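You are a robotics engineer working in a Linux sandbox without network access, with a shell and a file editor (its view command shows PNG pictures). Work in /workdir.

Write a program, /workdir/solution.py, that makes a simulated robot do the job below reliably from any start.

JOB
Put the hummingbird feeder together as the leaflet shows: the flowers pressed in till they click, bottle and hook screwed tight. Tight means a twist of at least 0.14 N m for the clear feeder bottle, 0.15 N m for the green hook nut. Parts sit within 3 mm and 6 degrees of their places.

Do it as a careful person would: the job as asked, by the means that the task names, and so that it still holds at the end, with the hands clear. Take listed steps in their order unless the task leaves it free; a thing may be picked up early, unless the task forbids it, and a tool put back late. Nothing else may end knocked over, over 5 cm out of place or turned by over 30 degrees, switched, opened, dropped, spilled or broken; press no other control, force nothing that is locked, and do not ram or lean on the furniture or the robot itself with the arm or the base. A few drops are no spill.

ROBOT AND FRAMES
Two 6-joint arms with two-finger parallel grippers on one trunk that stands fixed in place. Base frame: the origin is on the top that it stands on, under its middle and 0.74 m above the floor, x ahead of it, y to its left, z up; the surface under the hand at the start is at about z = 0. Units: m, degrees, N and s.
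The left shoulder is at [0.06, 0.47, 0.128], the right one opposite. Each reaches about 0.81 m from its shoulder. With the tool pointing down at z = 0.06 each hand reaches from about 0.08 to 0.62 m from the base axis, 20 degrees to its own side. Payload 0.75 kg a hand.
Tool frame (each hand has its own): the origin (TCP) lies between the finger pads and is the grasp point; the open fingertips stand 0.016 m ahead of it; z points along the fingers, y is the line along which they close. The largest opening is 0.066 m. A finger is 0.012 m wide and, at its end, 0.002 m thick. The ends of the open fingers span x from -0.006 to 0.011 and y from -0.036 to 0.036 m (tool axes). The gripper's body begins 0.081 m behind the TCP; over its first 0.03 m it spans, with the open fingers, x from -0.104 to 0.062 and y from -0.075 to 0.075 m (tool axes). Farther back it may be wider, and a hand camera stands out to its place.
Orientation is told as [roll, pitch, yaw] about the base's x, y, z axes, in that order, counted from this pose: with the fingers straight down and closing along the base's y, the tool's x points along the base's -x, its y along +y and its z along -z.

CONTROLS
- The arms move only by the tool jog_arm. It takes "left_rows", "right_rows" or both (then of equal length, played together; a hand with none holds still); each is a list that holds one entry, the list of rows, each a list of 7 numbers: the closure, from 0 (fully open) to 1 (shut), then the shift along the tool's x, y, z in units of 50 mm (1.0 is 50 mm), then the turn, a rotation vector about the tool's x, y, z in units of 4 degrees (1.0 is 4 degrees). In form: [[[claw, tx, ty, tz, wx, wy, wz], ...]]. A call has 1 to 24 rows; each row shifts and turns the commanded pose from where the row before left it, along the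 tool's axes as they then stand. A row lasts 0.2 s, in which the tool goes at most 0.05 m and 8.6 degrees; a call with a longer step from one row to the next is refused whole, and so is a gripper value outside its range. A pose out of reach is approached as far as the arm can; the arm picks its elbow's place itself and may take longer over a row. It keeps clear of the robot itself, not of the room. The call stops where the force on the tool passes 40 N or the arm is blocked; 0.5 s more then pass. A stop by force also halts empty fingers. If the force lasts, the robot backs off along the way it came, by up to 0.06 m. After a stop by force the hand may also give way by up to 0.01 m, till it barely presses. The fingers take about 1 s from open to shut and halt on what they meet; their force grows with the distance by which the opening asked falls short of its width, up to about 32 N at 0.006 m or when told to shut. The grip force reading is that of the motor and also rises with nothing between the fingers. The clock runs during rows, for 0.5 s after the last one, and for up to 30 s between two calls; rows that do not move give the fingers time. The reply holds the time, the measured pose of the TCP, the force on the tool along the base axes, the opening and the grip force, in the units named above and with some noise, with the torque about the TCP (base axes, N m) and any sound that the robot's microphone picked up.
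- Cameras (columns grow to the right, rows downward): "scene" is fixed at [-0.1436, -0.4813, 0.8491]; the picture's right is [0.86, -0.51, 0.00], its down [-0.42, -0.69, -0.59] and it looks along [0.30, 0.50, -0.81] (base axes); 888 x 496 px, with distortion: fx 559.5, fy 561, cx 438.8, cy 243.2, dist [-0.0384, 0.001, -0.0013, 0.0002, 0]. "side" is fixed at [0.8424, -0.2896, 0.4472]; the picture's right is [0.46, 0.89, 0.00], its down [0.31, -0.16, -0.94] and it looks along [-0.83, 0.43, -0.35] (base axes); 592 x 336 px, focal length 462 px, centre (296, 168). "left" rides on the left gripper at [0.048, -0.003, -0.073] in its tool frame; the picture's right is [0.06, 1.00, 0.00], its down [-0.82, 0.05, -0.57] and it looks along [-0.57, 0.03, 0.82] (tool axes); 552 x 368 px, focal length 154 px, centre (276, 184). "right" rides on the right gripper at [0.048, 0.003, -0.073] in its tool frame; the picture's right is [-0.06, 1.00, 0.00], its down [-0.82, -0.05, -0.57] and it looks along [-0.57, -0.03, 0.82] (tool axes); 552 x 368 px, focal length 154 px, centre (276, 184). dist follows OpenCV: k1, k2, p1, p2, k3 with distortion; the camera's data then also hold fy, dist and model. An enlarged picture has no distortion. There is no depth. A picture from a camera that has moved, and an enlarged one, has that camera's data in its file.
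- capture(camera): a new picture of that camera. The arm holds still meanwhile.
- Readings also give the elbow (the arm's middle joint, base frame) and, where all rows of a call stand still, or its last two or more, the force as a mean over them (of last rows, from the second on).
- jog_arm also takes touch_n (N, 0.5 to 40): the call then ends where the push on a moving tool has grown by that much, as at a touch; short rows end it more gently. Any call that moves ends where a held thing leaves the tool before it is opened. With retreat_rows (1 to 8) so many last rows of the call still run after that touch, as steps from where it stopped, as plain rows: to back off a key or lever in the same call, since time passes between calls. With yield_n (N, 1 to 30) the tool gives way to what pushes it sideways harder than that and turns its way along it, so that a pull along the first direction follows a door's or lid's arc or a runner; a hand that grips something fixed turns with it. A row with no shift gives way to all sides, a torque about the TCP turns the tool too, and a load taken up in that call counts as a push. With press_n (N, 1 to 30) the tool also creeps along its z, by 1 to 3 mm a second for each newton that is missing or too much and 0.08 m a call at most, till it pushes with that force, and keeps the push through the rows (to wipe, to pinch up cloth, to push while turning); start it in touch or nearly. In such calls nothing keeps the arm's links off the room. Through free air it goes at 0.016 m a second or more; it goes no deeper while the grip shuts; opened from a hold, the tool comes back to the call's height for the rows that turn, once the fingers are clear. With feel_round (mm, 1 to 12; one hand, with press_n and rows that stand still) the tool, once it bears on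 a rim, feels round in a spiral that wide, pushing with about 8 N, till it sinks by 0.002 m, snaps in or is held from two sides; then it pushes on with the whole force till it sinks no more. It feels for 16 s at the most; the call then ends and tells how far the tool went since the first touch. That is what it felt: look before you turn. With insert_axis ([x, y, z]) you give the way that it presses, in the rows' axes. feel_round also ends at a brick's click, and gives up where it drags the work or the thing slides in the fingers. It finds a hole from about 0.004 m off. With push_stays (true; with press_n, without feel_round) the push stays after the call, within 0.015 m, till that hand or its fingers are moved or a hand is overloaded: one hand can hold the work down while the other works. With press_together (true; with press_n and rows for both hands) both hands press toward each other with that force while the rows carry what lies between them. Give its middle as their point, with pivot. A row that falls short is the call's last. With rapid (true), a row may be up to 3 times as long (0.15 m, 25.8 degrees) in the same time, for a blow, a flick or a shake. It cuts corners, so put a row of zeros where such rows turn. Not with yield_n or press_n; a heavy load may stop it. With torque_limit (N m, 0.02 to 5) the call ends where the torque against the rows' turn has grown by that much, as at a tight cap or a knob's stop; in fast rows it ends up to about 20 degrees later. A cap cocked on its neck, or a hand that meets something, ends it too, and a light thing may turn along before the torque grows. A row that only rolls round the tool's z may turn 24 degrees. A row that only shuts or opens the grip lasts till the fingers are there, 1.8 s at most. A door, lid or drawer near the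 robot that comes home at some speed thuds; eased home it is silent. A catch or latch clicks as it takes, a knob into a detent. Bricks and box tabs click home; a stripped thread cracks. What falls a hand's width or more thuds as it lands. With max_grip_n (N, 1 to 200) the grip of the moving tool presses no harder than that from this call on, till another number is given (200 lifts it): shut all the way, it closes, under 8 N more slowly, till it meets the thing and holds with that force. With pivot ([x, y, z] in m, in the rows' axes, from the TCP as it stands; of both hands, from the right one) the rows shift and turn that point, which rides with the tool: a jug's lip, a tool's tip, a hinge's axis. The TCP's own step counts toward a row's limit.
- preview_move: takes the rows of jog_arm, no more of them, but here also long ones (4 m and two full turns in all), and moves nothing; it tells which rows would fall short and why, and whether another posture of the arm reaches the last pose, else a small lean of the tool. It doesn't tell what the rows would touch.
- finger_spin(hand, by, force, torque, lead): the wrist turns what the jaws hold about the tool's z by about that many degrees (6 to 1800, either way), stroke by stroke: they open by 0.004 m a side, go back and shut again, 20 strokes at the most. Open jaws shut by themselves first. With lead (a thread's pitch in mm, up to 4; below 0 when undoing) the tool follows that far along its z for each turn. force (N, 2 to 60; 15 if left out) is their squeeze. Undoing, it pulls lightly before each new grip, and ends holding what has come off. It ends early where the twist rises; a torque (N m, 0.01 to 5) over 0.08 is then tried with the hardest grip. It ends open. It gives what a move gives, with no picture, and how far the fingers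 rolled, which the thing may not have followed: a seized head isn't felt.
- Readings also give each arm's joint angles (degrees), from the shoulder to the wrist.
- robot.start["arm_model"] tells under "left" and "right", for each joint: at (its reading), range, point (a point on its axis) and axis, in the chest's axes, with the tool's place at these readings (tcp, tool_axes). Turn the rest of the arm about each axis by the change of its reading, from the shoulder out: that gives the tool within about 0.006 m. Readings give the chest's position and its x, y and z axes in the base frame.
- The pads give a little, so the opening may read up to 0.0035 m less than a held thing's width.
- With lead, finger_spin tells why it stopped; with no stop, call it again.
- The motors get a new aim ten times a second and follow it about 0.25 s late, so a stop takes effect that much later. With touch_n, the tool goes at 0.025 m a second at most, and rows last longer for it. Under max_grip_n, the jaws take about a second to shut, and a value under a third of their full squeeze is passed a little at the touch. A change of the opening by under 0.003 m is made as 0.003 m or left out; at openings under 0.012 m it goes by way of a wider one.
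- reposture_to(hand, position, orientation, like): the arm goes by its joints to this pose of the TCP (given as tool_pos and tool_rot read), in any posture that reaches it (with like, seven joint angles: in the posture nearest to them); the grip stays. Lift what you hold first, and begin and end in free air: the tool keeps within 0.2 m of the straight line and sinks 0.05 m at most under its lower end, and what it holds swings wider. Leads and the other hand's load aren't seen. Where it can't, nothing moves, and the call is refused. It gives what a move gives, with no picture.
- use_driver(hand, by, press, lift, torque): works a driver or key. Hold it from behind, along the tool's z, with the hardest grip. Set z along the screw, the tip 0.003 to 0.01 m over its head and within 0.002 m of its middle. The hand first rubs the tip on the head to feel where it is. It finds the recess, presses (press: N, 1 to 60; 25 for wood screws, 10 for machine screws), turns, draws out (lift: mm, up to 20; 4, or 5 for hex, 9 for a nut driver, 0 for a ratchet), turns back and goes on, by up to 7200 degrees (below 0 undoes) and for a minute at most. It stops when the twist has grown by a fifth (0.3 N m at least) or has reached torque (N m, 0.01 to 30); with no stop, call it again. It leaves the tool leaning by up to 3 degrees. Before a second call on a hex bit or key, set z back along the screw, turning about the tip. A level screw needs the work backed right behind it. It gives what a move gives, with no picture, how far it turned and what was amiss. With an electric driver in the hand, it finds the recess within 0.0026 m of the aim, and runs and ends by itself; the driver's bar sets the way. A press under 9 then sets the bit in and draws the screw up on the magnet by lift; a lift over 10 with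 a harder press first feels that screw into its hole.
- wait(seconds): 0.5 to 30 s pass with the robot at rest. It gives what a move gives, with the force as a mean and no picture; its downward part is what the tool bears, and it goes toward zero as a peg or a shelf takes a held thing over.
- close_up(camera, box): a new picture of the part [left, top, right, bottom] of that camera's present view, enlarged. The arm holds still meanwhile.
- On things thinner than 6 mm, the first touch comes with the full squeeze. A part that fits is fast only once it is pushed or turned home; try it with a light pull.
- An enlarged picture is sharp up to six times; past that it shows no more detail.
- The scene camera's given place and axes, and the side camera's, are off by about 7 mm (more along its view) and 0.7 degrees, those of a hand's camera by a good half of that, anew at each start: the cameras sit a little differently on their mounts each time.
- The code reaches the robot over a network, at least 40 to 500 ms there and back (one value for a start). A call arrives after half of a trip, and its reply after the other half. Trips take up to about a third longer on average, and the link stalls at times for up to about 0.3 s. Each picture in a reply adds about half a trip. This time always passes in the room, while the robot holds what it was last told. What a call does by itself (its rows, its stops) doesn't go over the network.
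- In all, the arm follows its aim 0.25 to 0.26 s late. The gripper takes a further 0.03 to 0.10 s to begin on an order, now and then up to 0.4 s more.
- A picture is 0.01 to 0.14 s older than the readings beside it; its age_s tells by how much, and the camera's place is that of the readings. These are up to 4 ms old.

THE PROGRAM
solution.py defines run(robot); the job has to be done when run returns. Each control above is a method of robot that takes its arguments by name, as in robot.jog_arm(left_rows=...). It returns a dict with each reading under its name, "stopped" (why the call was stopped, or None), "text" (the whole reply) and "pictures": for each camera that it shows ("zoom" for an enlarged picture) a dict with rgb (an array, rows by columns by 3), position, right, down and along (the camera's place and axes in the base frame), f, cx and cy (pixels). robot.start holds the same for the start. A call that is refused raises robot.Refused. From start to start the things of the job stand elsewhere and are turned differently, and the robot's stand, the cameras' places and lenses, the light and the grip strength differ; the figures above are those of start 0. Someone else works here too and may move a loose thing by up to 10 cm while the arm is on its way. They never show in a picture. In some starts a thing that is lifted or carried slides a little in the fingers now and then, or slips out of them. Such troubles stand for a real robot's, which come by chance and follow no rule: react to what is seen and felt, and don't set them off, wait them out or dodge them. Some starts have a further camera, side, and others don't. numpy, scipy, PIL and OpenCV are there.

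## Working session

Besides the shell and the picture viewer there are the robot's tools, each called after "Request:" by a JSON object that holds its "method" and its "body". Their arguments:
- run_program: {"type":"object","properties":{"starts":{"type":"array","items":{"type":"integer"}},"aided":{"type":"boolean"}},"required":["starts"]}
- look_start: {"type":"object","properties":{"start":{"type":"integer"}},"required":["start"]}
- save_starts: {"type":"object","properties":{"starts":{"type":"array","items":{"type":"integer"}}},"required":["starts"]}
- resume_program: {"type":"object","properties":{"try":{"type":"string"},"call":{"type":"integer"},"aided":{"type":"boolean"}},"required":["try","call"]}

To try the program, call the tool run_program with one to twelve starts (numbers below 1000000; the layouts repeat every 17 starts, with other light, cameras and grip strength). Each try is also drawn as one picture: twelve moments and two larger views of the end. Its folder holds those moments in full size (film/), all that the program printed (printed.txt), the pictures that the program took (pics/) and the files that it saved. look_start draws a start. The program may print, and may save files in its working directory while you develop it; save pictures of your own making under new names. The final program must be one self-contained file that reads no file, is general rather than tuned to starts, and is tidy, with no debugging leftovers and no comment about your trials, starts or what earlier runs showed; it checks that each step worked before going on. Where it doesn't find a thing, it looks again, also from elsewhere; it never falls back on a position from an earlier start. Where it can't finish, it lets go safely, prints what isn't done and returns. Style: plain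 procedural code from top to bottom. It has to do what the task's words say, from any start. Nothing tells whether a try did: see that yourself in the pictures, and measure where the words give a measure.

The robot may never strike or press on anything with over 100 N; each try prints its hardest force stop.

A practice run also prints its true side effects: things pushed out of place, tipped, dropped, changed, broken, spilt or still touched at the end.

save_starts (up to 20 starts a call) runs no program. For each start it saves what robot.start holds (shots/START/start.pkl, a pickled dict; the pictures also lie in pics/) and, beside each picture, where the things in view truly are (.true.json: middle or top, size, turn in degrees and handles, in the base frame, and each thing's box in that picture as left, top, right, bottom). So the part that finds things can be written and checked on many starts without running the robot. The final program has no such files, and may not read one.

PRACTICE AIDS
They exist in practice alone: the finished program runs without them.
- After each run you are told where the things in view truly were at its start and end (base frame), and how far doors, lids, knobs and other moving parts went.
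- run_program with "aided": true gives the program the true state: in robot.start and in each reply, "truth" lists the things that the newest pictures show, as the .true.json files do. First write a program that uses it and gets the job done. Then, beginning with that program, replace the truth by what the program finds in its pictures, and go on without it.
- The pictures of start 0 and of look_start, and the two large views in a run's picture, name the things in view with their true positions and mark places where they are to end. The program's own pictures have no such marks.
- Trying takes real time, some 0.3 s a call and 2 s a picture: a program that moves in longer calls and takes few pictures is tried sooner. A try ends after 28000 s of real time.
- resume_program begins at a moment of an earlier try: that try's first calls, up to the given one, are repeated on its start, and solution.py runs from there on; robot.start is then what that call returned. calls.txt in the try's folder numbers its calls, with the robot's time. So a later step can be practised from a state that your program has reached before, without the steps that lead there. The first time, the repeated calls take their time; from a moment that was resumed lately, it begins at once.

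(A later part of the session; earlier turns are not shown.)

```bash
cd /workdir; cat src/00_head.py src/10_models.py
```

```text
"""Put the hummingbird feeder together: perch ring, four flowers, bottle, roof and hook nut, in the leaflet's order.

The fixed cameras tell roughly where the parts stand. The hands' cameras then fit a model of each part to its edges,
and a held part is lined up with the feeder in one and the same picture, so that the arms' errors drop out.
Each step is checked by sight, sound or torque. After a failure the hand gets clear, looks again and tries anew.

Poses are 4 x 4 matrices in the base frame, in metres. An "arm" is a dict of what is known of one arm and its load,
the "cell" a dict of what is known of the table: "at" has the parts that stand on it, "fitted" those on the feeder,
and "loose" the pose (in the dish's frame) of a part that is on the feeder but not yet seen to be home.
"""
import cv2
import numpy as np
from scipy.spatial.transform import Rotation

MM = 0.001
UP = np.array([0.0, 0.0, 1.0])
DOWNWARD = np.diag([-1.0, 1.0, -1.0])
HANDS = ("left", "right")


# ---------------------------------------------------------------- geometry

def turn(vector):
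    """Rotation matrix of a rotation vector in radians."""
    return Rotation.from_rotvec(vector).as_matrix()


def turn_of(matrix):
    return Rotation.from_matrix(matrix).as_rotvec()


def spin(degrees):
    return turn(UP * np.radians(degrees))


def unit(v):
    return v / np.maximum(np.linalg.norm(v, axis=-1, keepdims=True), 1e-12)


def size(v):
    return float(np.linalg.norm(v))


def swing(a, b):
    """Shortest rotation that takes direction a to direction b."""
    axis = np.cross(a, b)
    return turn(unit(axis) * np.arctan2(size(axis), float(np.dot(a, b))))


def angle_between(a, b):
    return float(np.degrees(np.arctan2(size(np.cross(a, b)), np.dot(a, b))))


def heading(v):
    return float(np.degrees(np.arctan2(v[1], v[0])))


def bearing(degrees):
    return spin(degrees)[:, 0]


def wrap(degrees, period=360.0):
    return (degrees + period / 2) % period - period / 2


def pose(position=(0.0, 0.0, 0.0), rotation=None):
    t = np.eye(4)
    t[:3, 3] = position
    if rotation is not None:
        t[:3, :3] = rotation
    return t


def inverse(t):
    return pose(-t[:3, :3].T @ t[:3, 3], t[:3, :3].T)


def place(t, points):
    return np.asarray(points, float) @ t[:3, :3].T + t[:3, 3]


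def shifted(t, by):
    return pose(t[:3, 3] + by, t[:3, :3])


def difference(a, b):
    """The shift and turn that take pose a to pose b."""
    return np.r_[b[:3, 3] - a[:3, 3], turn_of(b[:3, :3] @ a[:3, :3].T)]


def yaw_of(t):
    return heading((swing(t[:3, 2], UP) @ t[:3, :3])[:, 0])


def tilt_of(t):
    return angle_between(t[:3, 2], UP)


def upright(t):
    return pose(t[:3, 3], spin(yaw_of(t)))


def settled(t):
    """The pose of a part set upright, unless it has fallen."""
    return upright(t) if tilt_of(t) < 5 else t


# ---------------------------------------------------------------- the parts' shapes, in millimetres
#
# An edge is a point, its tangent, the signed radius of the tube that it outlines, and its kind.
# A solid is an upright tube: x, y, foot, top, outer and inner radius.
# A mark is a circle on which a colour is expected (weight over 0) or not expected: colour, radius, height, weight.

STEP, RED_LINE = 0, 1


def rim(radius, z, count, x=0.0, y=0.0, tube=0.0, arc=(0.0, 360.0), kind=STEP):
    angles = np.radians(np.linspace(*arc, count, endpoint=False) + 1.0)
    return [[x + radius * np.cos(a), y + radius * np.sin(a), z, -np.sin(a), np.cos(a), 0.0, side, kind]
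            for a in angles for side in {tube, -tube}]


def rod(a, b, radius, count):
    a, b = np.array(a, float), np.array(b, float)
    return [[*(a + (b - a) * (k + 0.5) / count), *unit(b - a), side, STEP]
            for k in range(count) for side in {radius, -radius}]


def shape_of(name, edges, solids, marks, **facts):
    return {"name": name, "edges": np.array(edges, float) * [MM, MM, MM, 1, 1, 1, MM, 1],
            "solids": np.array(solids, float) * MM, "marks": marks, "colour": marks[0][0], **facts}


def dish_shape():
    edges = (rim(58, 0, 100) + rim(58, 6, 100) + rim(54, 23, 100) + rim(51, 26, 100) + rim(18, 40, 50)
             + rim(14.65, 40, 50) + rim(18, 26, 40)
             + rod((0, 0, 6), (0, 0, 23), 54, 6) + rod((0, 0, 26), (0, 0, 40), 18, 5))
    solids = [(0, 0, 0, 6, 58, -1), (0, 0, 0, 23, 54, -1), (0, 0, 0, 26, 51, -1), (0, 0, 0, 40, 18, 14.65)]
    for x, y, _ in SOCKETS / MM:
        edges += rim(7.5, 35, 24, x, y) + rim(4.7, 35, 20, x, y) + rim(7.5, 26, 20, x, y)
        edges += rod((x, y, 26), (x, y, 35), 7.5, 3)
        solids.append((x, y, 0, 35, 7.5, 4.7))
    marks = [("red", 26, 26, 0.4), ("red", 47, 22, 0.6), ("red", 74, 12, -0.7), ("pale", 74, 12, -0.5)]
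    return shape_of("dish", edges, solids, marks, period=90, yaw_step=3, rest=0.0, level=(0.3, 0.7 * MM))


def ring_shape():
    edges = (rim(58.6, 14, 100) + rim(55.7, 14, 100) + rim(58.6, 0, 100) + rim(55.7, 0, 100)
             + rim(79, 3.1, 100, tube=3.0))
    for k in range(4):
        edges += rod(bearing(90 * k) * 61 + UP * 3, bearing(90 * k) * 74 + UP * 3, 2.6, 9)
    solids = [(0, 0, 0, 14, 58.6, 55.7), (0, 0, 1.0, 5.2, 81.3, 76.7)]
    marks = [("green", 57, 10, 0.6), ("green", 79, 4, 0.6), ("green", 38, 0, -0.6), ("green", 95, 0, -0.6)]
    return shape_of("ring", edges, solids, marks, period=90, yaw_step=1.8, rest=0.0, level=(0.4, 1.0 * MM))


def flower_shape():
    edges = (rim(4.0, 18.4, 24) + rim(1.85, 18.4, 12) + rim(4.5, 17.2, 24) + rim(3, 0, 16)
             + rod((0, 0, 1), (0, 0, 8), 4, 7))
    solids = [(0, 0, 8, 18.4, 4.0, 1.85), (0, 0, 8, 17.2, 8.5, -1), (0, 0, 0, 8, 3, -1), (0, 0, 1, 8, 4, -1)]
    for angle in range(0, 360, 72):
        x, y, _ = bearing(angle) * 8.25
        arc = (angle - 90, angle + 90)
        edges += rim(5.77, 16.5, 18, x, y, arc=arc) + rim(5.77, 8.5, 18, x, y, arc=arc)
        edges += rod((x, y, 8), (x, y, 15), 5.77, 4)
        solids.append((x, y, 8.5, 16.5, 5.77, -1))
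    marks = [("yellow", 9, 14, 1.0), ("yellow", 23, 11, -0.8), ("pale", 23, 11, -0.4)]
    return shape_of("flower", edges, solids, marks, period=72, yaw_step=6, rest=0.010, level=(None, 2.0 * MM))


def bottle_shape():
    edges = (rim(26, 124.2, 80) + rim(22, 130.2, 60) + rim(26, 33.6, 50) + rim(3.0, 160, 20)
             + rod((0, 0, 35), (0, 0, 122), 26, 25) + rod((0, 0, 142), (0, 0, 158), 3.92, 10)
             + rim(14, 0, 30) + rod((0, 0, 0), (0, 0, 14), 14, 6))
    for z in (54.9, 84.0, 113.4):
        edges += rim(26.15, z, 90, kind=RED_LINE)
    solids = [(0, 0, 33.6, 124.2, 26, -1), (0, 0, 22, 130.2, 22, -1), (0, 0, 0, 30, 14, -1), (0, 0, 0, 160, 3.92, -1)]
    marks = [("pale", 15, 60, 0.3), ("pale", 15, 95, 0.3), ("pale", 15, 128, 0.4), ("pale", 46, 100, -0.8)]
    return shape_of("bottle", edges, solids, marks, period=0, rest=0.006, level=(0.8, 2.0 * MM))


def roof_shape():
    edges = (rim(61, 0, 150) + rim(26, 20, 40) + rim(11, 33.7, 40) + rim(11, 20, 40) + rim(4.3, 33.7, 24)
             + rod((0, 0, 20), (0, 0, 33.7), 11, 5))
    solids = [(0, 0, 0, 33.7, 11, 4.3)] + [(0, 0, -0.5, 2.5 * k + 0.01, 61 - 4.375 * k, 4.3) for k in range(9)]
    marks = [("red", 26, 20, 0.4), ("red", 52, 5, 0.6), ("red", 73, 2, -0.7), ("pale", 73, 2, -0.5)]
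    return shape_of("roof", edges, solids, marks, period=0, rest=0.0, level=(0.5, 1.2 * MM))


def nut_shape():
    edges = rim(12.5, 0, 50) + rim(12.5, 15, 50) + rim(8, 19, 30) + rod((0, 0, 0), (0, 0, 15), 12.5, 8)
    solids = [(0, 0, 0, 15, 12.5, -1), (0, 0, 0, 19, 8, -1)]
    for a in np.radians(np.linspace(-10, 200, 24)):
        edges += [[10.8 * np.cos(a), 0, 38 + 10.8 * np.sin(a), -np.sin(a), 0, np.cos(a), side, STEP]
                  for side in (2.3, -2.3)]
    for a in np.radians(np.linspace(-15, 250, 30)):
        solids.append((10.8 * np.cos(a), 0, 36.5 + 10.8 * np.sin(a), 39.5 + 10.8 * np.sin(a), 1.7, -1))
    marks = [("green", 4, 14, 0.4), ("green", 9, 9, 0.6), ("green", 30, 6, -1.0), ("pale", 30, 6, -0.6)]
    return shape_of("nut", edges, solids, marks, period=180, yaw_step=7.5, rest=0.0, level=(None, 2.0 * MM))


def joined(base, part, seat):
    """The shape of a base with a part upright on it. The ring, and later the roof, leads the search for it."""
    edges, solids, facts = part["edges"].copy(), part["solids"].copy(), {}
    if part is RING or part is ROOF:
        facts = {"guide": (part, seat), "marks": [(c, r, z + seat[2, 3] / MM, w) for c, r, z, w in part["marks"]]}
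    if part is RING:
        edges, solids = edges[:0], solids + np.array([0, 0, -5, 1, 1.7, -1.1]) * MM
    if part is FLOWER:
        facts = {"period": 360}
    if part is ROOF:
        base = {**base, "edges": base["edges"][base["edges"][:, 2] > seat[2, 3]], "period": 0, "level": ROOF["level"]}
    edges[:, :3], edges[:, 3:6] = place(seat, edges[:, :3]), edges[:, 3:6] @ seat[:3, :3].T
    solids[:, :3], solids[:, 3] = place(seat, solids[:, :3]), solids[:, 3] + seat[2, 3]
    return {**base, **facts, "edges": np.vstack([base["edges"], edges]), "solids": np.vstack([base["solids"], solids])}


SOCKETS = np.array([bearing(45 + 90 * k) * 39 + UP * 35 for k in range(4)]) * MM
DISH, RING, FLOWER, BOTTLE, ROOF, NUT = (dish_shape(), ring_shape(), flower_shape(), bottle_shape(), roof_shape(),
                                         nut_shape())
LYING_BOTTLE = {**BOTTLE, "marks": [("pale", 16, 22, 0.7), ("pale", 42, 22, 0.8), ("pale", 100, 22, -1.0)]}
SHAPES = {shape["name"]: shape for shape in (DISH, RING, FLOWER, BOTTLE, ROOF, NUT)}
```

```bash
cd /workdir; cat src/20_vision.py src/40_eye.py
```

```text
# ---------------------------------------------------------------- pictures

def camera_of(picture):
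    axes = np.array([picture["right"], picture["down"], picture["along"]], float).T
    return pose(picture["position"], Rotation.from_matrix(axes).as_matrix())


def view_of(picture, camera, balance=1.0):
    """A picture with its camera's pose (x right, y down, z along)."""
    rgb = cv2.GaussianBlur(picture["rgb"].astype(np.float32), (0, 0), 0.8)
    return {"camera": camera, "rgb": np.float32(rgb * balance), "root": np.sqrt(rgb + 10), "colours": {},
            "focal": np.array([picture["f"], picture.get("fy", picture["f"])]),
            "centre": np.array([picture["cx"], picture["cy"]]) - 0.5, "hidden": np.zeros(rgb.shape[:2], np.float32),
            "k1": float(picture["dist"][0]) if picture.get("dist") is not None else 0.0}


def balance_of(picture):
    """Gains that take away the camera's colour cast, judged by the teal table top."""
    rgb = picture["rgb"].reshape(-1, 3).astype(float) + 1
    table = rgb[(rgb[:, 1:].min(1) > 1.15 * rgb[:, 0]) & (rgb[:, 2] > 0.8 * rgb[:, 1]) & (rgb[:, 1] > 40)]
    if len(table) < 0.03 * len(rgb):
        return np.ones(3)
    gains = np.array([0.63, 1.0, 1.11]) / np.median(table / table[:, 1:2], axis=0)
    return np.clip(gains ** [0.6, 1.0, 1.0], 0.75, 1.3)


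def project(view, points):
    """Pixels and depths of points."""
    p = place(inverse(view["camera"]), points)
    xy = p[..., :2] / np.maximum(p[..., 2:], 1e-3)
    xy = xy * (1 + view["k1"] * np.minimum((xy ** 2).sum(-1, keepdims=True), 2.0))
    return xy * view["focal"] + view["centre"], p[..., 2]


def sample(image, pixels):
    flat = pixels.reshape(-1, 2).astype(np.float32)
    padded = np.concatenate([flat, np.zeros((-len(flat) % 512, 2), np.float32)]).reshape(-1, 512, 2)
    values = cv2.remap(image, padded, None, cv2.INTER_LINEAR, borderMode=cv2.BORDER_REPLICATE)
    return values.reshape((-1,) + image.shape[2:])[:len(flat)].reshape(pixels.shape[:-1] + image.shape[2:])


def inside(view, pixels, margin=2):
    h, w = view["rgb"].shape[:2]
    return (pixels >= margin).all(-1) & (pixels[..., 0] < w - 1 - margin) & (pixels[..., 1] < h - 1 - margin)


def ramp(x, low, high):
    return np.clip((x - low) / (high - low), 0, 1)


def colour(view, name):
    """How much each pixel looks like that colour (red, green, yellow, wood, table or pale), from 0 to 1."""
    if name not in view["colours"]:
        r, g, b = np.moveaxis(view["rgb"], -1, 0)
        total = r + g + b + 20
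        if name == "red":
            m = ramp((r - g) / total, 0.02, 0.14) * ramp((r - 2 * g + b) / np.maximum(r - g, 5), 0.35, 0.65)
        elif name == "green":
            m = ramp((g - b) / total, 0.0, 0.06) * ramp((g - r) / total, 0.03, 0.10)
        elif name == "yellow":
            m = ramp((g - b) / total, 0.135, 0.2) * ramp((r - g) / total, -0.07, -0.03)
        elif name == "wood":
            m = ramp((r - b) / total, 0.08, 0.16) * ramp((g - b) / total, 0.03, 0.07)
        elif name == "table":
            m = ramp((b - r) / total, 0.04, 0.09) * ramp((g - r) / total, 0.03, 0.07) * ramp((g - b) / total, 0.06, 0.0)
        else:
            low, high = view["rgb"].min(-1), view["rgb"].max(-1)
            m = ramp(low / (high + 5), 0.66, 0.80) * ramp(low, 55, 85)
        view["colours"][name] = m.astype(np.float32)
    return view["colours"][name]


# ---------------------------------------------------------------- fitting a shape to a picture

GOOD_FIT = {"dish": 0.5, "ring": 0.45, "flower": 0.5, "bottle": 0.48, "roof": 0.55, "nut": 0.5}


def blocked(shape, eye, ends, shrink):
    """Which straight lines from the eye to the ends (in the shape's frame) pass through its solids."""
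    x, y, z0, z1, outer, inner = shape["solids"].T
    d = ends - eye
    dz = np.where(np.abs(d[:, 2:]) < 1e-9, 1e-9, d[:, 2:])
    ta, tb = (z0 + shrink - eye[2]) / dz, (z1 - shrink - eye[2]) / dz
    t0, t1 = np.maximum(np.minimum(ta, tb), 0), np.minimum(np.maximum(ta, tb), 1)
    ox, oy, dx, dy = eye[0] - x, eye[1] - y, d[:, :1], d[:, 1:2]
    nearest = np.clip(-(ox * dx + oy * dy) / np.maximum(dx * dx + dy * dy, 1e-12), t0, np.maximum(t0, t1))
    least, first, last = [np.hypot(ox + dx * t, oy + dy * t) for t in (nearest, t0, t1)]
    return ((t1 > t0) & (least < outer - shrink) & (np.maximum(first, last) > inner + shrink)).any(1)


def outline(shape, where, view, others=()):
    """The edges that this view shows, in the shape's frame, and on which side of each the background lies."""
    eye = place(inverse(where), view["camera"][:3, 3])
    middle, along, offset, kind = np.split(shape["edges"], [3, 6, 7], axis=1)
    across = unit(np.cross(along, middle - eye))
    points = middle + offset * across
    sight = unit(points - eye)
    seen = ~blocked(shape, eye, points - sight * 0.6 * MM, 0.3 * MM)
    seen &= np.linalg.norm(np.cross(along, sight), axis=1) > 0.25
    pixels, depth = project(view, place(where, points))
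    seen &= inside(view, pixels, 3) & (depth > 0.01) & (sample(view["hidden"], pixels) < 0.5)
    for other, other_where in others:
        into = inverse(other_where) @ where
        seen &= ~blocked(other, place(into, eye), place(into, points - sight * 2 * MM), -0.7 * MM)
    points, along, across, sight, kind = [a[seen] for a in (points, along, across, sight, kind[:, 0])]
    solid = [blocked(shape, eye, points + sight * 0.3 + across * side * MM * (1 + 0.3 / size(eye)), 0.0)
             for side in (1, -1)]
    return {"points": points, "along": along, "across": across, "kind": kind,
            "side": (solid[1].astype(float) - solid[0]) * (kind == STEP)}


def edge_lines(view, where, edges):
    """Each edge's pixel, its normal in the picture and the pixels to a metre along that normal."""
    pixels, ahead, beside = [project(view, place(where, edges["points"] + step * 1e-4))[0]
                             for step in (0.0, edges["along"], edges["across"])]
    normal = unit(ahead - pixels)[:, ::-1] * [-1, 1]
    scale = ((beside - pixels) * normal).sum(1) / 1e-4
    return pixels, normal * np.sign(scale)[:, None], np.abs(scale)


def nearest_edges(view, edges, pixels, normal, reach, tint=None):
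    """How many pixels along its normal each edge seems to lie, and how clear it is there."""
    half = int(np.clip(np.ceil(reach.max()), 4, 40))
    steps = np.arange(-half - 1, half + 2)[None, :] * np.maximum(reach / half, 0.7)[:, None]
    line = pixels[:, None] + normal[:, None] * steps[..., None]
    beside = (normal[:, ::-1] * [-1, 1])[:, None] * 1.5
    profile = sum(sample(colour(view, tint) if tint else view["root"], line + beside * k) for k in (-1, 0, 1)) / 3
    if tint:
        strength = np.maximum((profile[:, :-2] - profile[:, 2:]) * edges["side"][:, None], 0) * 4
    else:
        redness = profile[:, 1:-1, 0] - profile[:, 1:-1, 1]
        strength = np.where(edges["kind"][:, None] == RED_LINE, (redness - redness.min(1, keepdims=True)) * 0.7,
                            np.linalg.norm(profile[:, :-2] - profile[:, 2:], axis=-1) * 1.6)
    valid = inside(view, line[:, 2:-2]) & (sample(view["hidden"], line[:, 2:-2]) < 0.5)
    mid, before, after = strength[:, 1:-1], strength[:, :-2], strength[:, 2:]
    peak = (mid >= before) & (mid > after) & valid & (mid > 0.3)
    shift = 0.5 * (before - after) / np.minimum(before - 2 * mid + after, -1e-6)
    spots = steps[:, 2:-2] + np.clip(shift, -0.5, 0.5) * (steps[:, 1:2] - steps[:, :1])
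    merit = peak * np.minimum(mid, 2.0) * np.exp(-2.0 * (spots / np.maximum(reach, 2.5)[:, None]) ** 2)
    best = (np.arange(len(pixels)), merit.argmax(1))
    return spots[best], np.minimum(mid[best], 1.0) * peak[best]


def nudge(where, step):
    return pose(where[:3, 3] + step[:3], turn(step[3:]) @ where[:3, :3])


def pull_onto_edges(view, where, edges, reach, prior, slack, tint=None):
    """Move a pose till the edges lie on the picture's. Returns it and the share of edges that match.

    slack tells how far the pose may be from the prior: metres along and degrees about the axes of the view's frame.
    """
    stiff = 1 / np.r_[slack[:3], np.radians(slack[3:])] ** 2
    for _ in range(4):
        pixels, normal, scale = edge_lines(view, where, edges)
        gap, clear = nearest_edges(view, edges, pixels, normal, reach * scale, tint)
        slopes = np.stack([((project(view, place(nudge(where, e * 1e-5), edges["points"]))[0] - pixels) * normal).sum(1)
                           for e in np.eye(6)], 1) / 1e-5
        spread = np.maximum(0.35 * reach * scale, 0.7)
        step = np.zeros(6)
        for width in (2.5, 1.5, 1.0):
            weight = 0.1 * clear / (1 + ((gap - slopes @ step) / (spread * width)) ** 2) ** 2 / spread ** 2
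            step = np.linalg.solve(slopes.T @ (slopes * weight[:, None]) + np.diag(stiff),
                                   slopes.T @ (gap * weight) + stiff * difference(where, prior))
        where = nudge(where, step)
    return where, float(np.mean((clear > 0.4) & (np.abs(gap - slopes @ step) < np.maximum(0.3 * MM * scale, 0.9))))


def fit(shape, where, view, reaches, slack, others=(), prior=None, by_colour=False):
    """Fit a shape to the picture, searching less and less far; by_colour uses only the outline of its colour."""
    prior, share = where if prior is None else prior, 0.0
    tint = shape["colour"] if by_colour else None
    for reach in reaches:
        edges = outline(shape, where, view, others)
        if by_colour:
            edges = {key: value[edges["side"] != 0] for key, value in edges.items()}
        if len(edges["points"]) < 20:
            return where, 0.0
        where, share = pull_onto_edges(view, where, edges, reach * MM, prior, slack, tint)
    return where, share


def edge_support(shape, where, view, others=()):
    """Mean clearness of the picture's edges right on the shape's edges."""
    edges = outline(shape, where, view, others)
    if len(edges["points"]) < 20:
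        return 0.0
    pixels, normal, scale = edge_lines(view, where, edges)
    gap, clear = nearest_edges(view, edges, pixels, normal, 1.5 * MM * scale)
    return float(np.mean(clear * np.exp(-(gap / np.maximum(0.9 * MM * scale, 1.0)) ** 2)))


def best_turned(shape, where, view, others, span):
    """The pose turned about the part's axis to where its edges suit the picture best."""
    count = int(min(span, shape["period"] / 2) / shape["yaw_step"])
    turned = [where @ pose(rotation=spin(k * shape["yaw_step"])) for k in sorted(range(-count, count + 1), key=abs)]
    return max(turned, key=lambda t: edge_support(shape, t, view, others))


def with_yaw_of(where, other):
    """A pose turned about its own axis to match another's."""
    return pose(where[:3, 3], swing(other[:3, 2], where[:3, 2]) @ other[:3, :3])


def fit_near(shape, where, view, slack, others=()):
    """Fit a shape whose pose is known to a few millimetres and degrees."""
    rough = fit(shape, where, view, (5, 2.5), slack, others)[0]
    if shape["period"]:
        rough = best_turned(shape, rough, view, others, 3 * shape["yaw_step"])
    return fit(shape, rough, view, (2, 1.2, 1), slack, others, with_yaw_of(where, rough))


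def fit_afresh(shape, where, view, slack, others=()):
    """Fit a shape whose place is known to a centimetre and whose yaw is not known."""
    guide, seat = shape.get("guide", (shape, np.eye(4)))
    rough = fit(guide, where @ seat, view, (10, 5), slack, others, by_colour=True)[0] @ inverse(seat)
    if shape is FLOWER or shape is NUT:
        turned = [fit(shape, rough @ pose(rotation=spin(a)), view, (3,), slack, others, by_colour=True)[0]
                  for a in np.arange(0, shape["period"], 2 * shape["yaw_step"])]
        rough = max(turned, key=lambda t: edge_support(shape, t, view, others))
    elif shape["period"]:
        rough = best_turned(shape, fit(shape, rough, view, (3, 1.5), slack, others)[0], view, others, 180)
    return fit(shape, rough, view, (3, 1.5, 1), slack, others, with_yaw_of(where, rough))


def fit_loosely(shape, starts, view):
    """Fit a part that may have slid or tipped a little from one of these poses. Returns its pose or None."""
    found, share = fit(shape, starts[0], view, (3, 1.5, 1), (3 * MM, 3 * MM, 3 * MM, 4.0, 4.0, 8.0))
    wide = (0.01, 0.01, 0.01, 10.0, 10.0, 15.0)
    for where in starts:
        if share < GOOD_FIT[shape["name"]] + 0.15 + 0.15 * (len(starts) > 1):
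            again = fit(shape, where, view, (12, 6, 3), wide, by_colour=shape is not BOTTLE)[0]
            found, share = max((found, share), fit(shape, again, view, (3, 1.5, 1), wide), key=lambda entry: entry[1])
    return found if share > GOOD_FIT[shape["name"]] else None


# For a fallen part: the tilts and turns about its axis that are tried, the height of its middle, how far to search.
FALLS = {"ring": ((0, 12), (0,), 0.005, (12, 6)), "flower": ((0, 38, 90, 180), (0, 18, 36, 54), 0.0125, (9, 4, 2)),
         "bottle": ((70, 90, 112), (0,), 0.08, (30, 15, 6)), "roof": ((0, 15), (0,), 0.01, (14, 6)),
         "nut": ((0, 103), (0, 90, 180, 270), 0.009, (12, 5))}


def middle_of(shape, where):
    return place(where, UP * FALLS[shape["name"]][2])


def fit_fallen(shape, middle, view):
    """Fit a part that may lie any way round with its middle at about that point."""
    tilts, turns, height, reaches = FALLS[shape["name"]]
    slack = (0.03, 0.03, 0.008 + 0.2 * height, 12, 12, 15)
    starts = [pose(middle, spin(way) @ turn([0, np.radians(tilt), 0]) @ spin(own)) @ pose(-UP * height)
              for tilt in tilts for own in turns for way in range(0, 360 if 0 < tilt < 180 else 30, 30)]
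    rough = [fit(shape, start, view, reaches, slack, by_colour=True) for start in starts]
    rough.sort(key=lambda entry: -entry[1])
    rough = [best_turned(shape, where, view, (), 45) if shape is RING else where for where, _ in rough[:16]]
    return max((fit(shape, where, view, (3, 2, 1.2, 1), slack) for where in rough), key=lambda entry: entry[1])


def likely_places(shape, view, middle, reach, count):
    """The places round a middle where the picture's colours best suit a standing part, with their scores."""
    pitch = 3 * MM if reach < 0.2 else 4 * MM
    border = max(mark[1] for mark in shape["marks"]) * MM
    steps = np.arange(-reach - border, reach + border + pitch / 2, pitch)
    grid = np.stack(np.broadcast_arrays(middle[0] + steps[:, None], middle[1] + steps[None, :], shape["rest"]), -1)
    score = np.zeros(grid.shape[:2], np.float32)
    for tint, radius, height, weight in shape["marks"]:
        pixels, depth = project(view, grid + UP * height * MM)
        shown = inside(view, pixels) & (depth > 0.02) & (sample(view["hidden"], pixels) < 0.5)
        circle = np.zeros((2 * int(radius * MM / pitch) + 5,) * 2, np.float32)
        distance = np.hypot(*(np.indices(circle.shape) - len(circle) // 2)) * pitch
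        circle[:] = np.maximum(1 - np.abs(distance - radius * MM) / pitch, 0)
        found, counted = [cv2.filter2D(np.float32(a), -1, circle / circle.sum(), borderType=cv2.BORDER_CONSTANT)
                          for a in (sample(colour(view, tint), pixels) * shown, shown)]
        score += weight * found / np.maximum(counted, 0.6)
    score[np.abs(grid - grid.mean((0, 1))).max(-1) > reach] = -1
    places = []
    for _ in range(count):
        at = np.unravel_index(score.argmax(), score.shape)
        places.append((float(score[at]), grid[at]))
        score[np.linalg.norm(grid - grid[at], axis=-1) < max(0.035, shape["solids"][:, 4].max())] = -1
    return places

# ---------------------------------------------------------------- seeing with a hand's camera

def finger_corners(width, side):
    """Corners of a finger's pointed end and of its broad root, in the tool's frame."""
    end = np.array([(-1.7, 0, 16), (8.5, 0, 16), (8.5, 1.4, 16), (17, 21.6, -29), (-17.5, 4, -29), (-17.5, 22, -29)])
    root = np.array([(17, 20, -28), (17, 55, -33), (17, 55, -55), (-17.5, 3, -29), (-17.5, 1, -68), (-40, 60, -50)])
    return [(corners * MM + [0, width / 2, 0]) * [1, side, 1] for corners in (end, root)]


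def look(arm, around=None):
    """A new view from the hand's camera, enlarged round these points if any are given."""
    hand = arm["hand"]
    if around is None:
        picture = arm["robot"].capture(camera=hand)["pictures"][hand]
    else:
        pixels = project(arm["wide"], place(inverse(true_pose(arm) @ arm["mount"]), around))[0]
        picture = arm["robot"].close_up(camera=hand, box=box_round(arm["wide"], pixels))["pictures"]["zoom"]
    note_joints(arm, joints_for(arm, camera_of(picture) @ inverse(arm["given_mount"]), arm["joints"]))
    view = view_of(picture, arm["mount"], arm["balance"])
    for corners in finger_corners(arm["width"], 1) + finger_corners(arm["width"], -1):
        cv2.fillConvexPoly(view["hidden"], cv2.convexHull(np.int32(np.clip(project(view, corners)[0], -5e3, 5e3))), 1.0)
    view["hidden"] = cv2.dilate(view["hidden"], np.ones((3, 3)), iterations=int(1 + view["focal"][0] / 200))
    view["camera"] = true_pose(arm) @ arm["mount"]
    return view


def box_round(wide, pixels):
    """A box of the picture's own proportions that holds these pixels, as far as the picture does."""
    whole = np.array(wide["rgb"].shape[1::-1], float)
    low, high = np.clip(pixels.min(0), 0, whole), np.clip(pixels.max(0), 0, whole)
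    half = whole / 2 * np.clip(((high - low) / whole).max(), 1 / 6, 0.95)
    middle = np.clip((low + high) / 2, half, whole - half)
    return [int(round(x)) for x in np.r_[middle - half, middle + half]]


def extent(shape, where, margin=6 * MM):
    """Points that enclose a part."""
    points = shape["edges"][::3, :3]
    return place(where, points + unit(points - points.mean(0)) * margin)


def finger_edges(width):
    rows = []
    for side in (1, -1):
        for a, b in (((-1.67, 0, 16), (8.44, 0, 16)), ((-1.67, 0, 16), (-12.2, 2.7, -14)),
                     ((8.44, 1.33, 16), (13.2, 12.6, -9))):
            a, b = [(np.array(p) * MM + [0, width / 2, 0]) * [1, side, 1] for p in (a, b)]
            rows += [np.r_[a + (b - a) * t, unit(b - a), np.array([0.003, side * (width / 2 + 0.005), 0.0])]
                     for t in np.linspace(0.12, 0.88, 14)]
    return np.split(np.array(rows), 3, axis=1)


def find_mount(arm):
    """Find where the camera sits on the hand from where it sees the open fingertips."""
    points, along, core = finger_edges(arm["width"])
    view = look(arm, place(true_pose(arm), np.vstack([points + 0.008, points - 0.008])))
    view.update(camera=arm["given_mount"], hidden=view["hidden"] * 0)
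    across = unit(np.cross(along, points - view["camera"][:3, 3]))
    across *= np.sign(((points - core) * across).sum(1, keepdims=True))
    steps = np.arange(-12, 12.1, 1.5) * MM
    shifts = np.stack(np.meshgrid(steps, steps, steps), -1).reshape(-1, 1, 3)
    light = view["root"].mean(-1)
    outer, inner = [sample(light, project(view, points + shifts + across * side * 1.3 * MM)[0]) for side in (1, -1)]
    contrast, fits = np.clip(outer - inner, -1, 2).mean(1), []
    edges = {"points": points, "along": along, "across": across, "kind": np.zeros(len(points))}
    slack = (0.01, 0.01, 0.01, 0.15, 0.15, 0.3)
    for _ in range(6):
        where = pose(shifts[contrast.argmax(), 0])
        contrast[np.linalg.norm(shifts[:, 0] - where[:3, 3], axis=1) < 4 * MM] = -1
        for reach in (2.5, 1.5, 0.8):
            where, share = pull_onto_edges(view, where, edges, reach * MM, np.eye(4), slack)
        fits.append((where, share))
    where, share = max(fits, key=lambda entry: entry[1])
    if share > 0.72:
        arm["mount"] = inverse(where) @ arm["given_mount"]
    return share > 0.72


def level(arm, shape, where, height):
    """Learn the joints' offsets from a part, if it stands upright at its known height. Returns its corrected pose."""
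    tool, jacobian = chain(arm, arm["joints"] + arm["offsets"])
    gone = np.abs(arm["joints"] - arm["levelled_at"])[:5].max()
    arm["doubt"] = arm["doubt"] + np.eye(6) * (np.radians(0.03) + 0.008 * gone) ** 2
    lifting = jacobian[2] + np.cross(jacobian[3:].T, where[:3, 3] - tool[:3, 3])[:, 2]
    slopes = np.vstack([jacobian[3:5], lifting])
    wrong = np.r_[turn_of(swing(where[:3, 2], UP))[:2], height - where[2, 3]]
    tilt_noise = np.radians(shape["level"][0] or 90.0)
    noise = np.diag([tilt_noise, tilt_noise, shape["level"][1]]) ** 2
    surprise = np.linalg.inv(slopes @ arm["doubt"] @ slopes.T + noise)
    if wrong @ surprise @ wrong > 36 or tilt_of(where) > 12:
        return where
    gain = arm["doubt"] @ slopes.T @ surprise
    arm.update(offsets=arm["offsets"] + gain @ wrong, doubt=arm["doubt"] - gain @ slopes @ arm["doubt"],
               levelled_at=arm["joints"])
    return true_pose(arm) @ inverse(tool) @ where


def slack_for(arm, shape, sideways):
    """How far a standing part may seem to be from where it is expected, by how well the arm is known."""
    jacobian = chain(arm, arm["joints"] + arm["offsets"])[1]
    spread = np.sqrt(np.diag(jacobian @ arm["doubt"] @ jacobian.T))
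    tilt = np.degrees(spread[3:5].max()) + (1.0 if shape["level"][0] else 0.3)
    return sideways, sideways, spread[2] + 3 * MM, tilt, tilt, 20.0


def held_parts(arm):
    return [(arm["held"][0], true_pose(arm) @ arm["held"][1])] if arm["held"] else []
```

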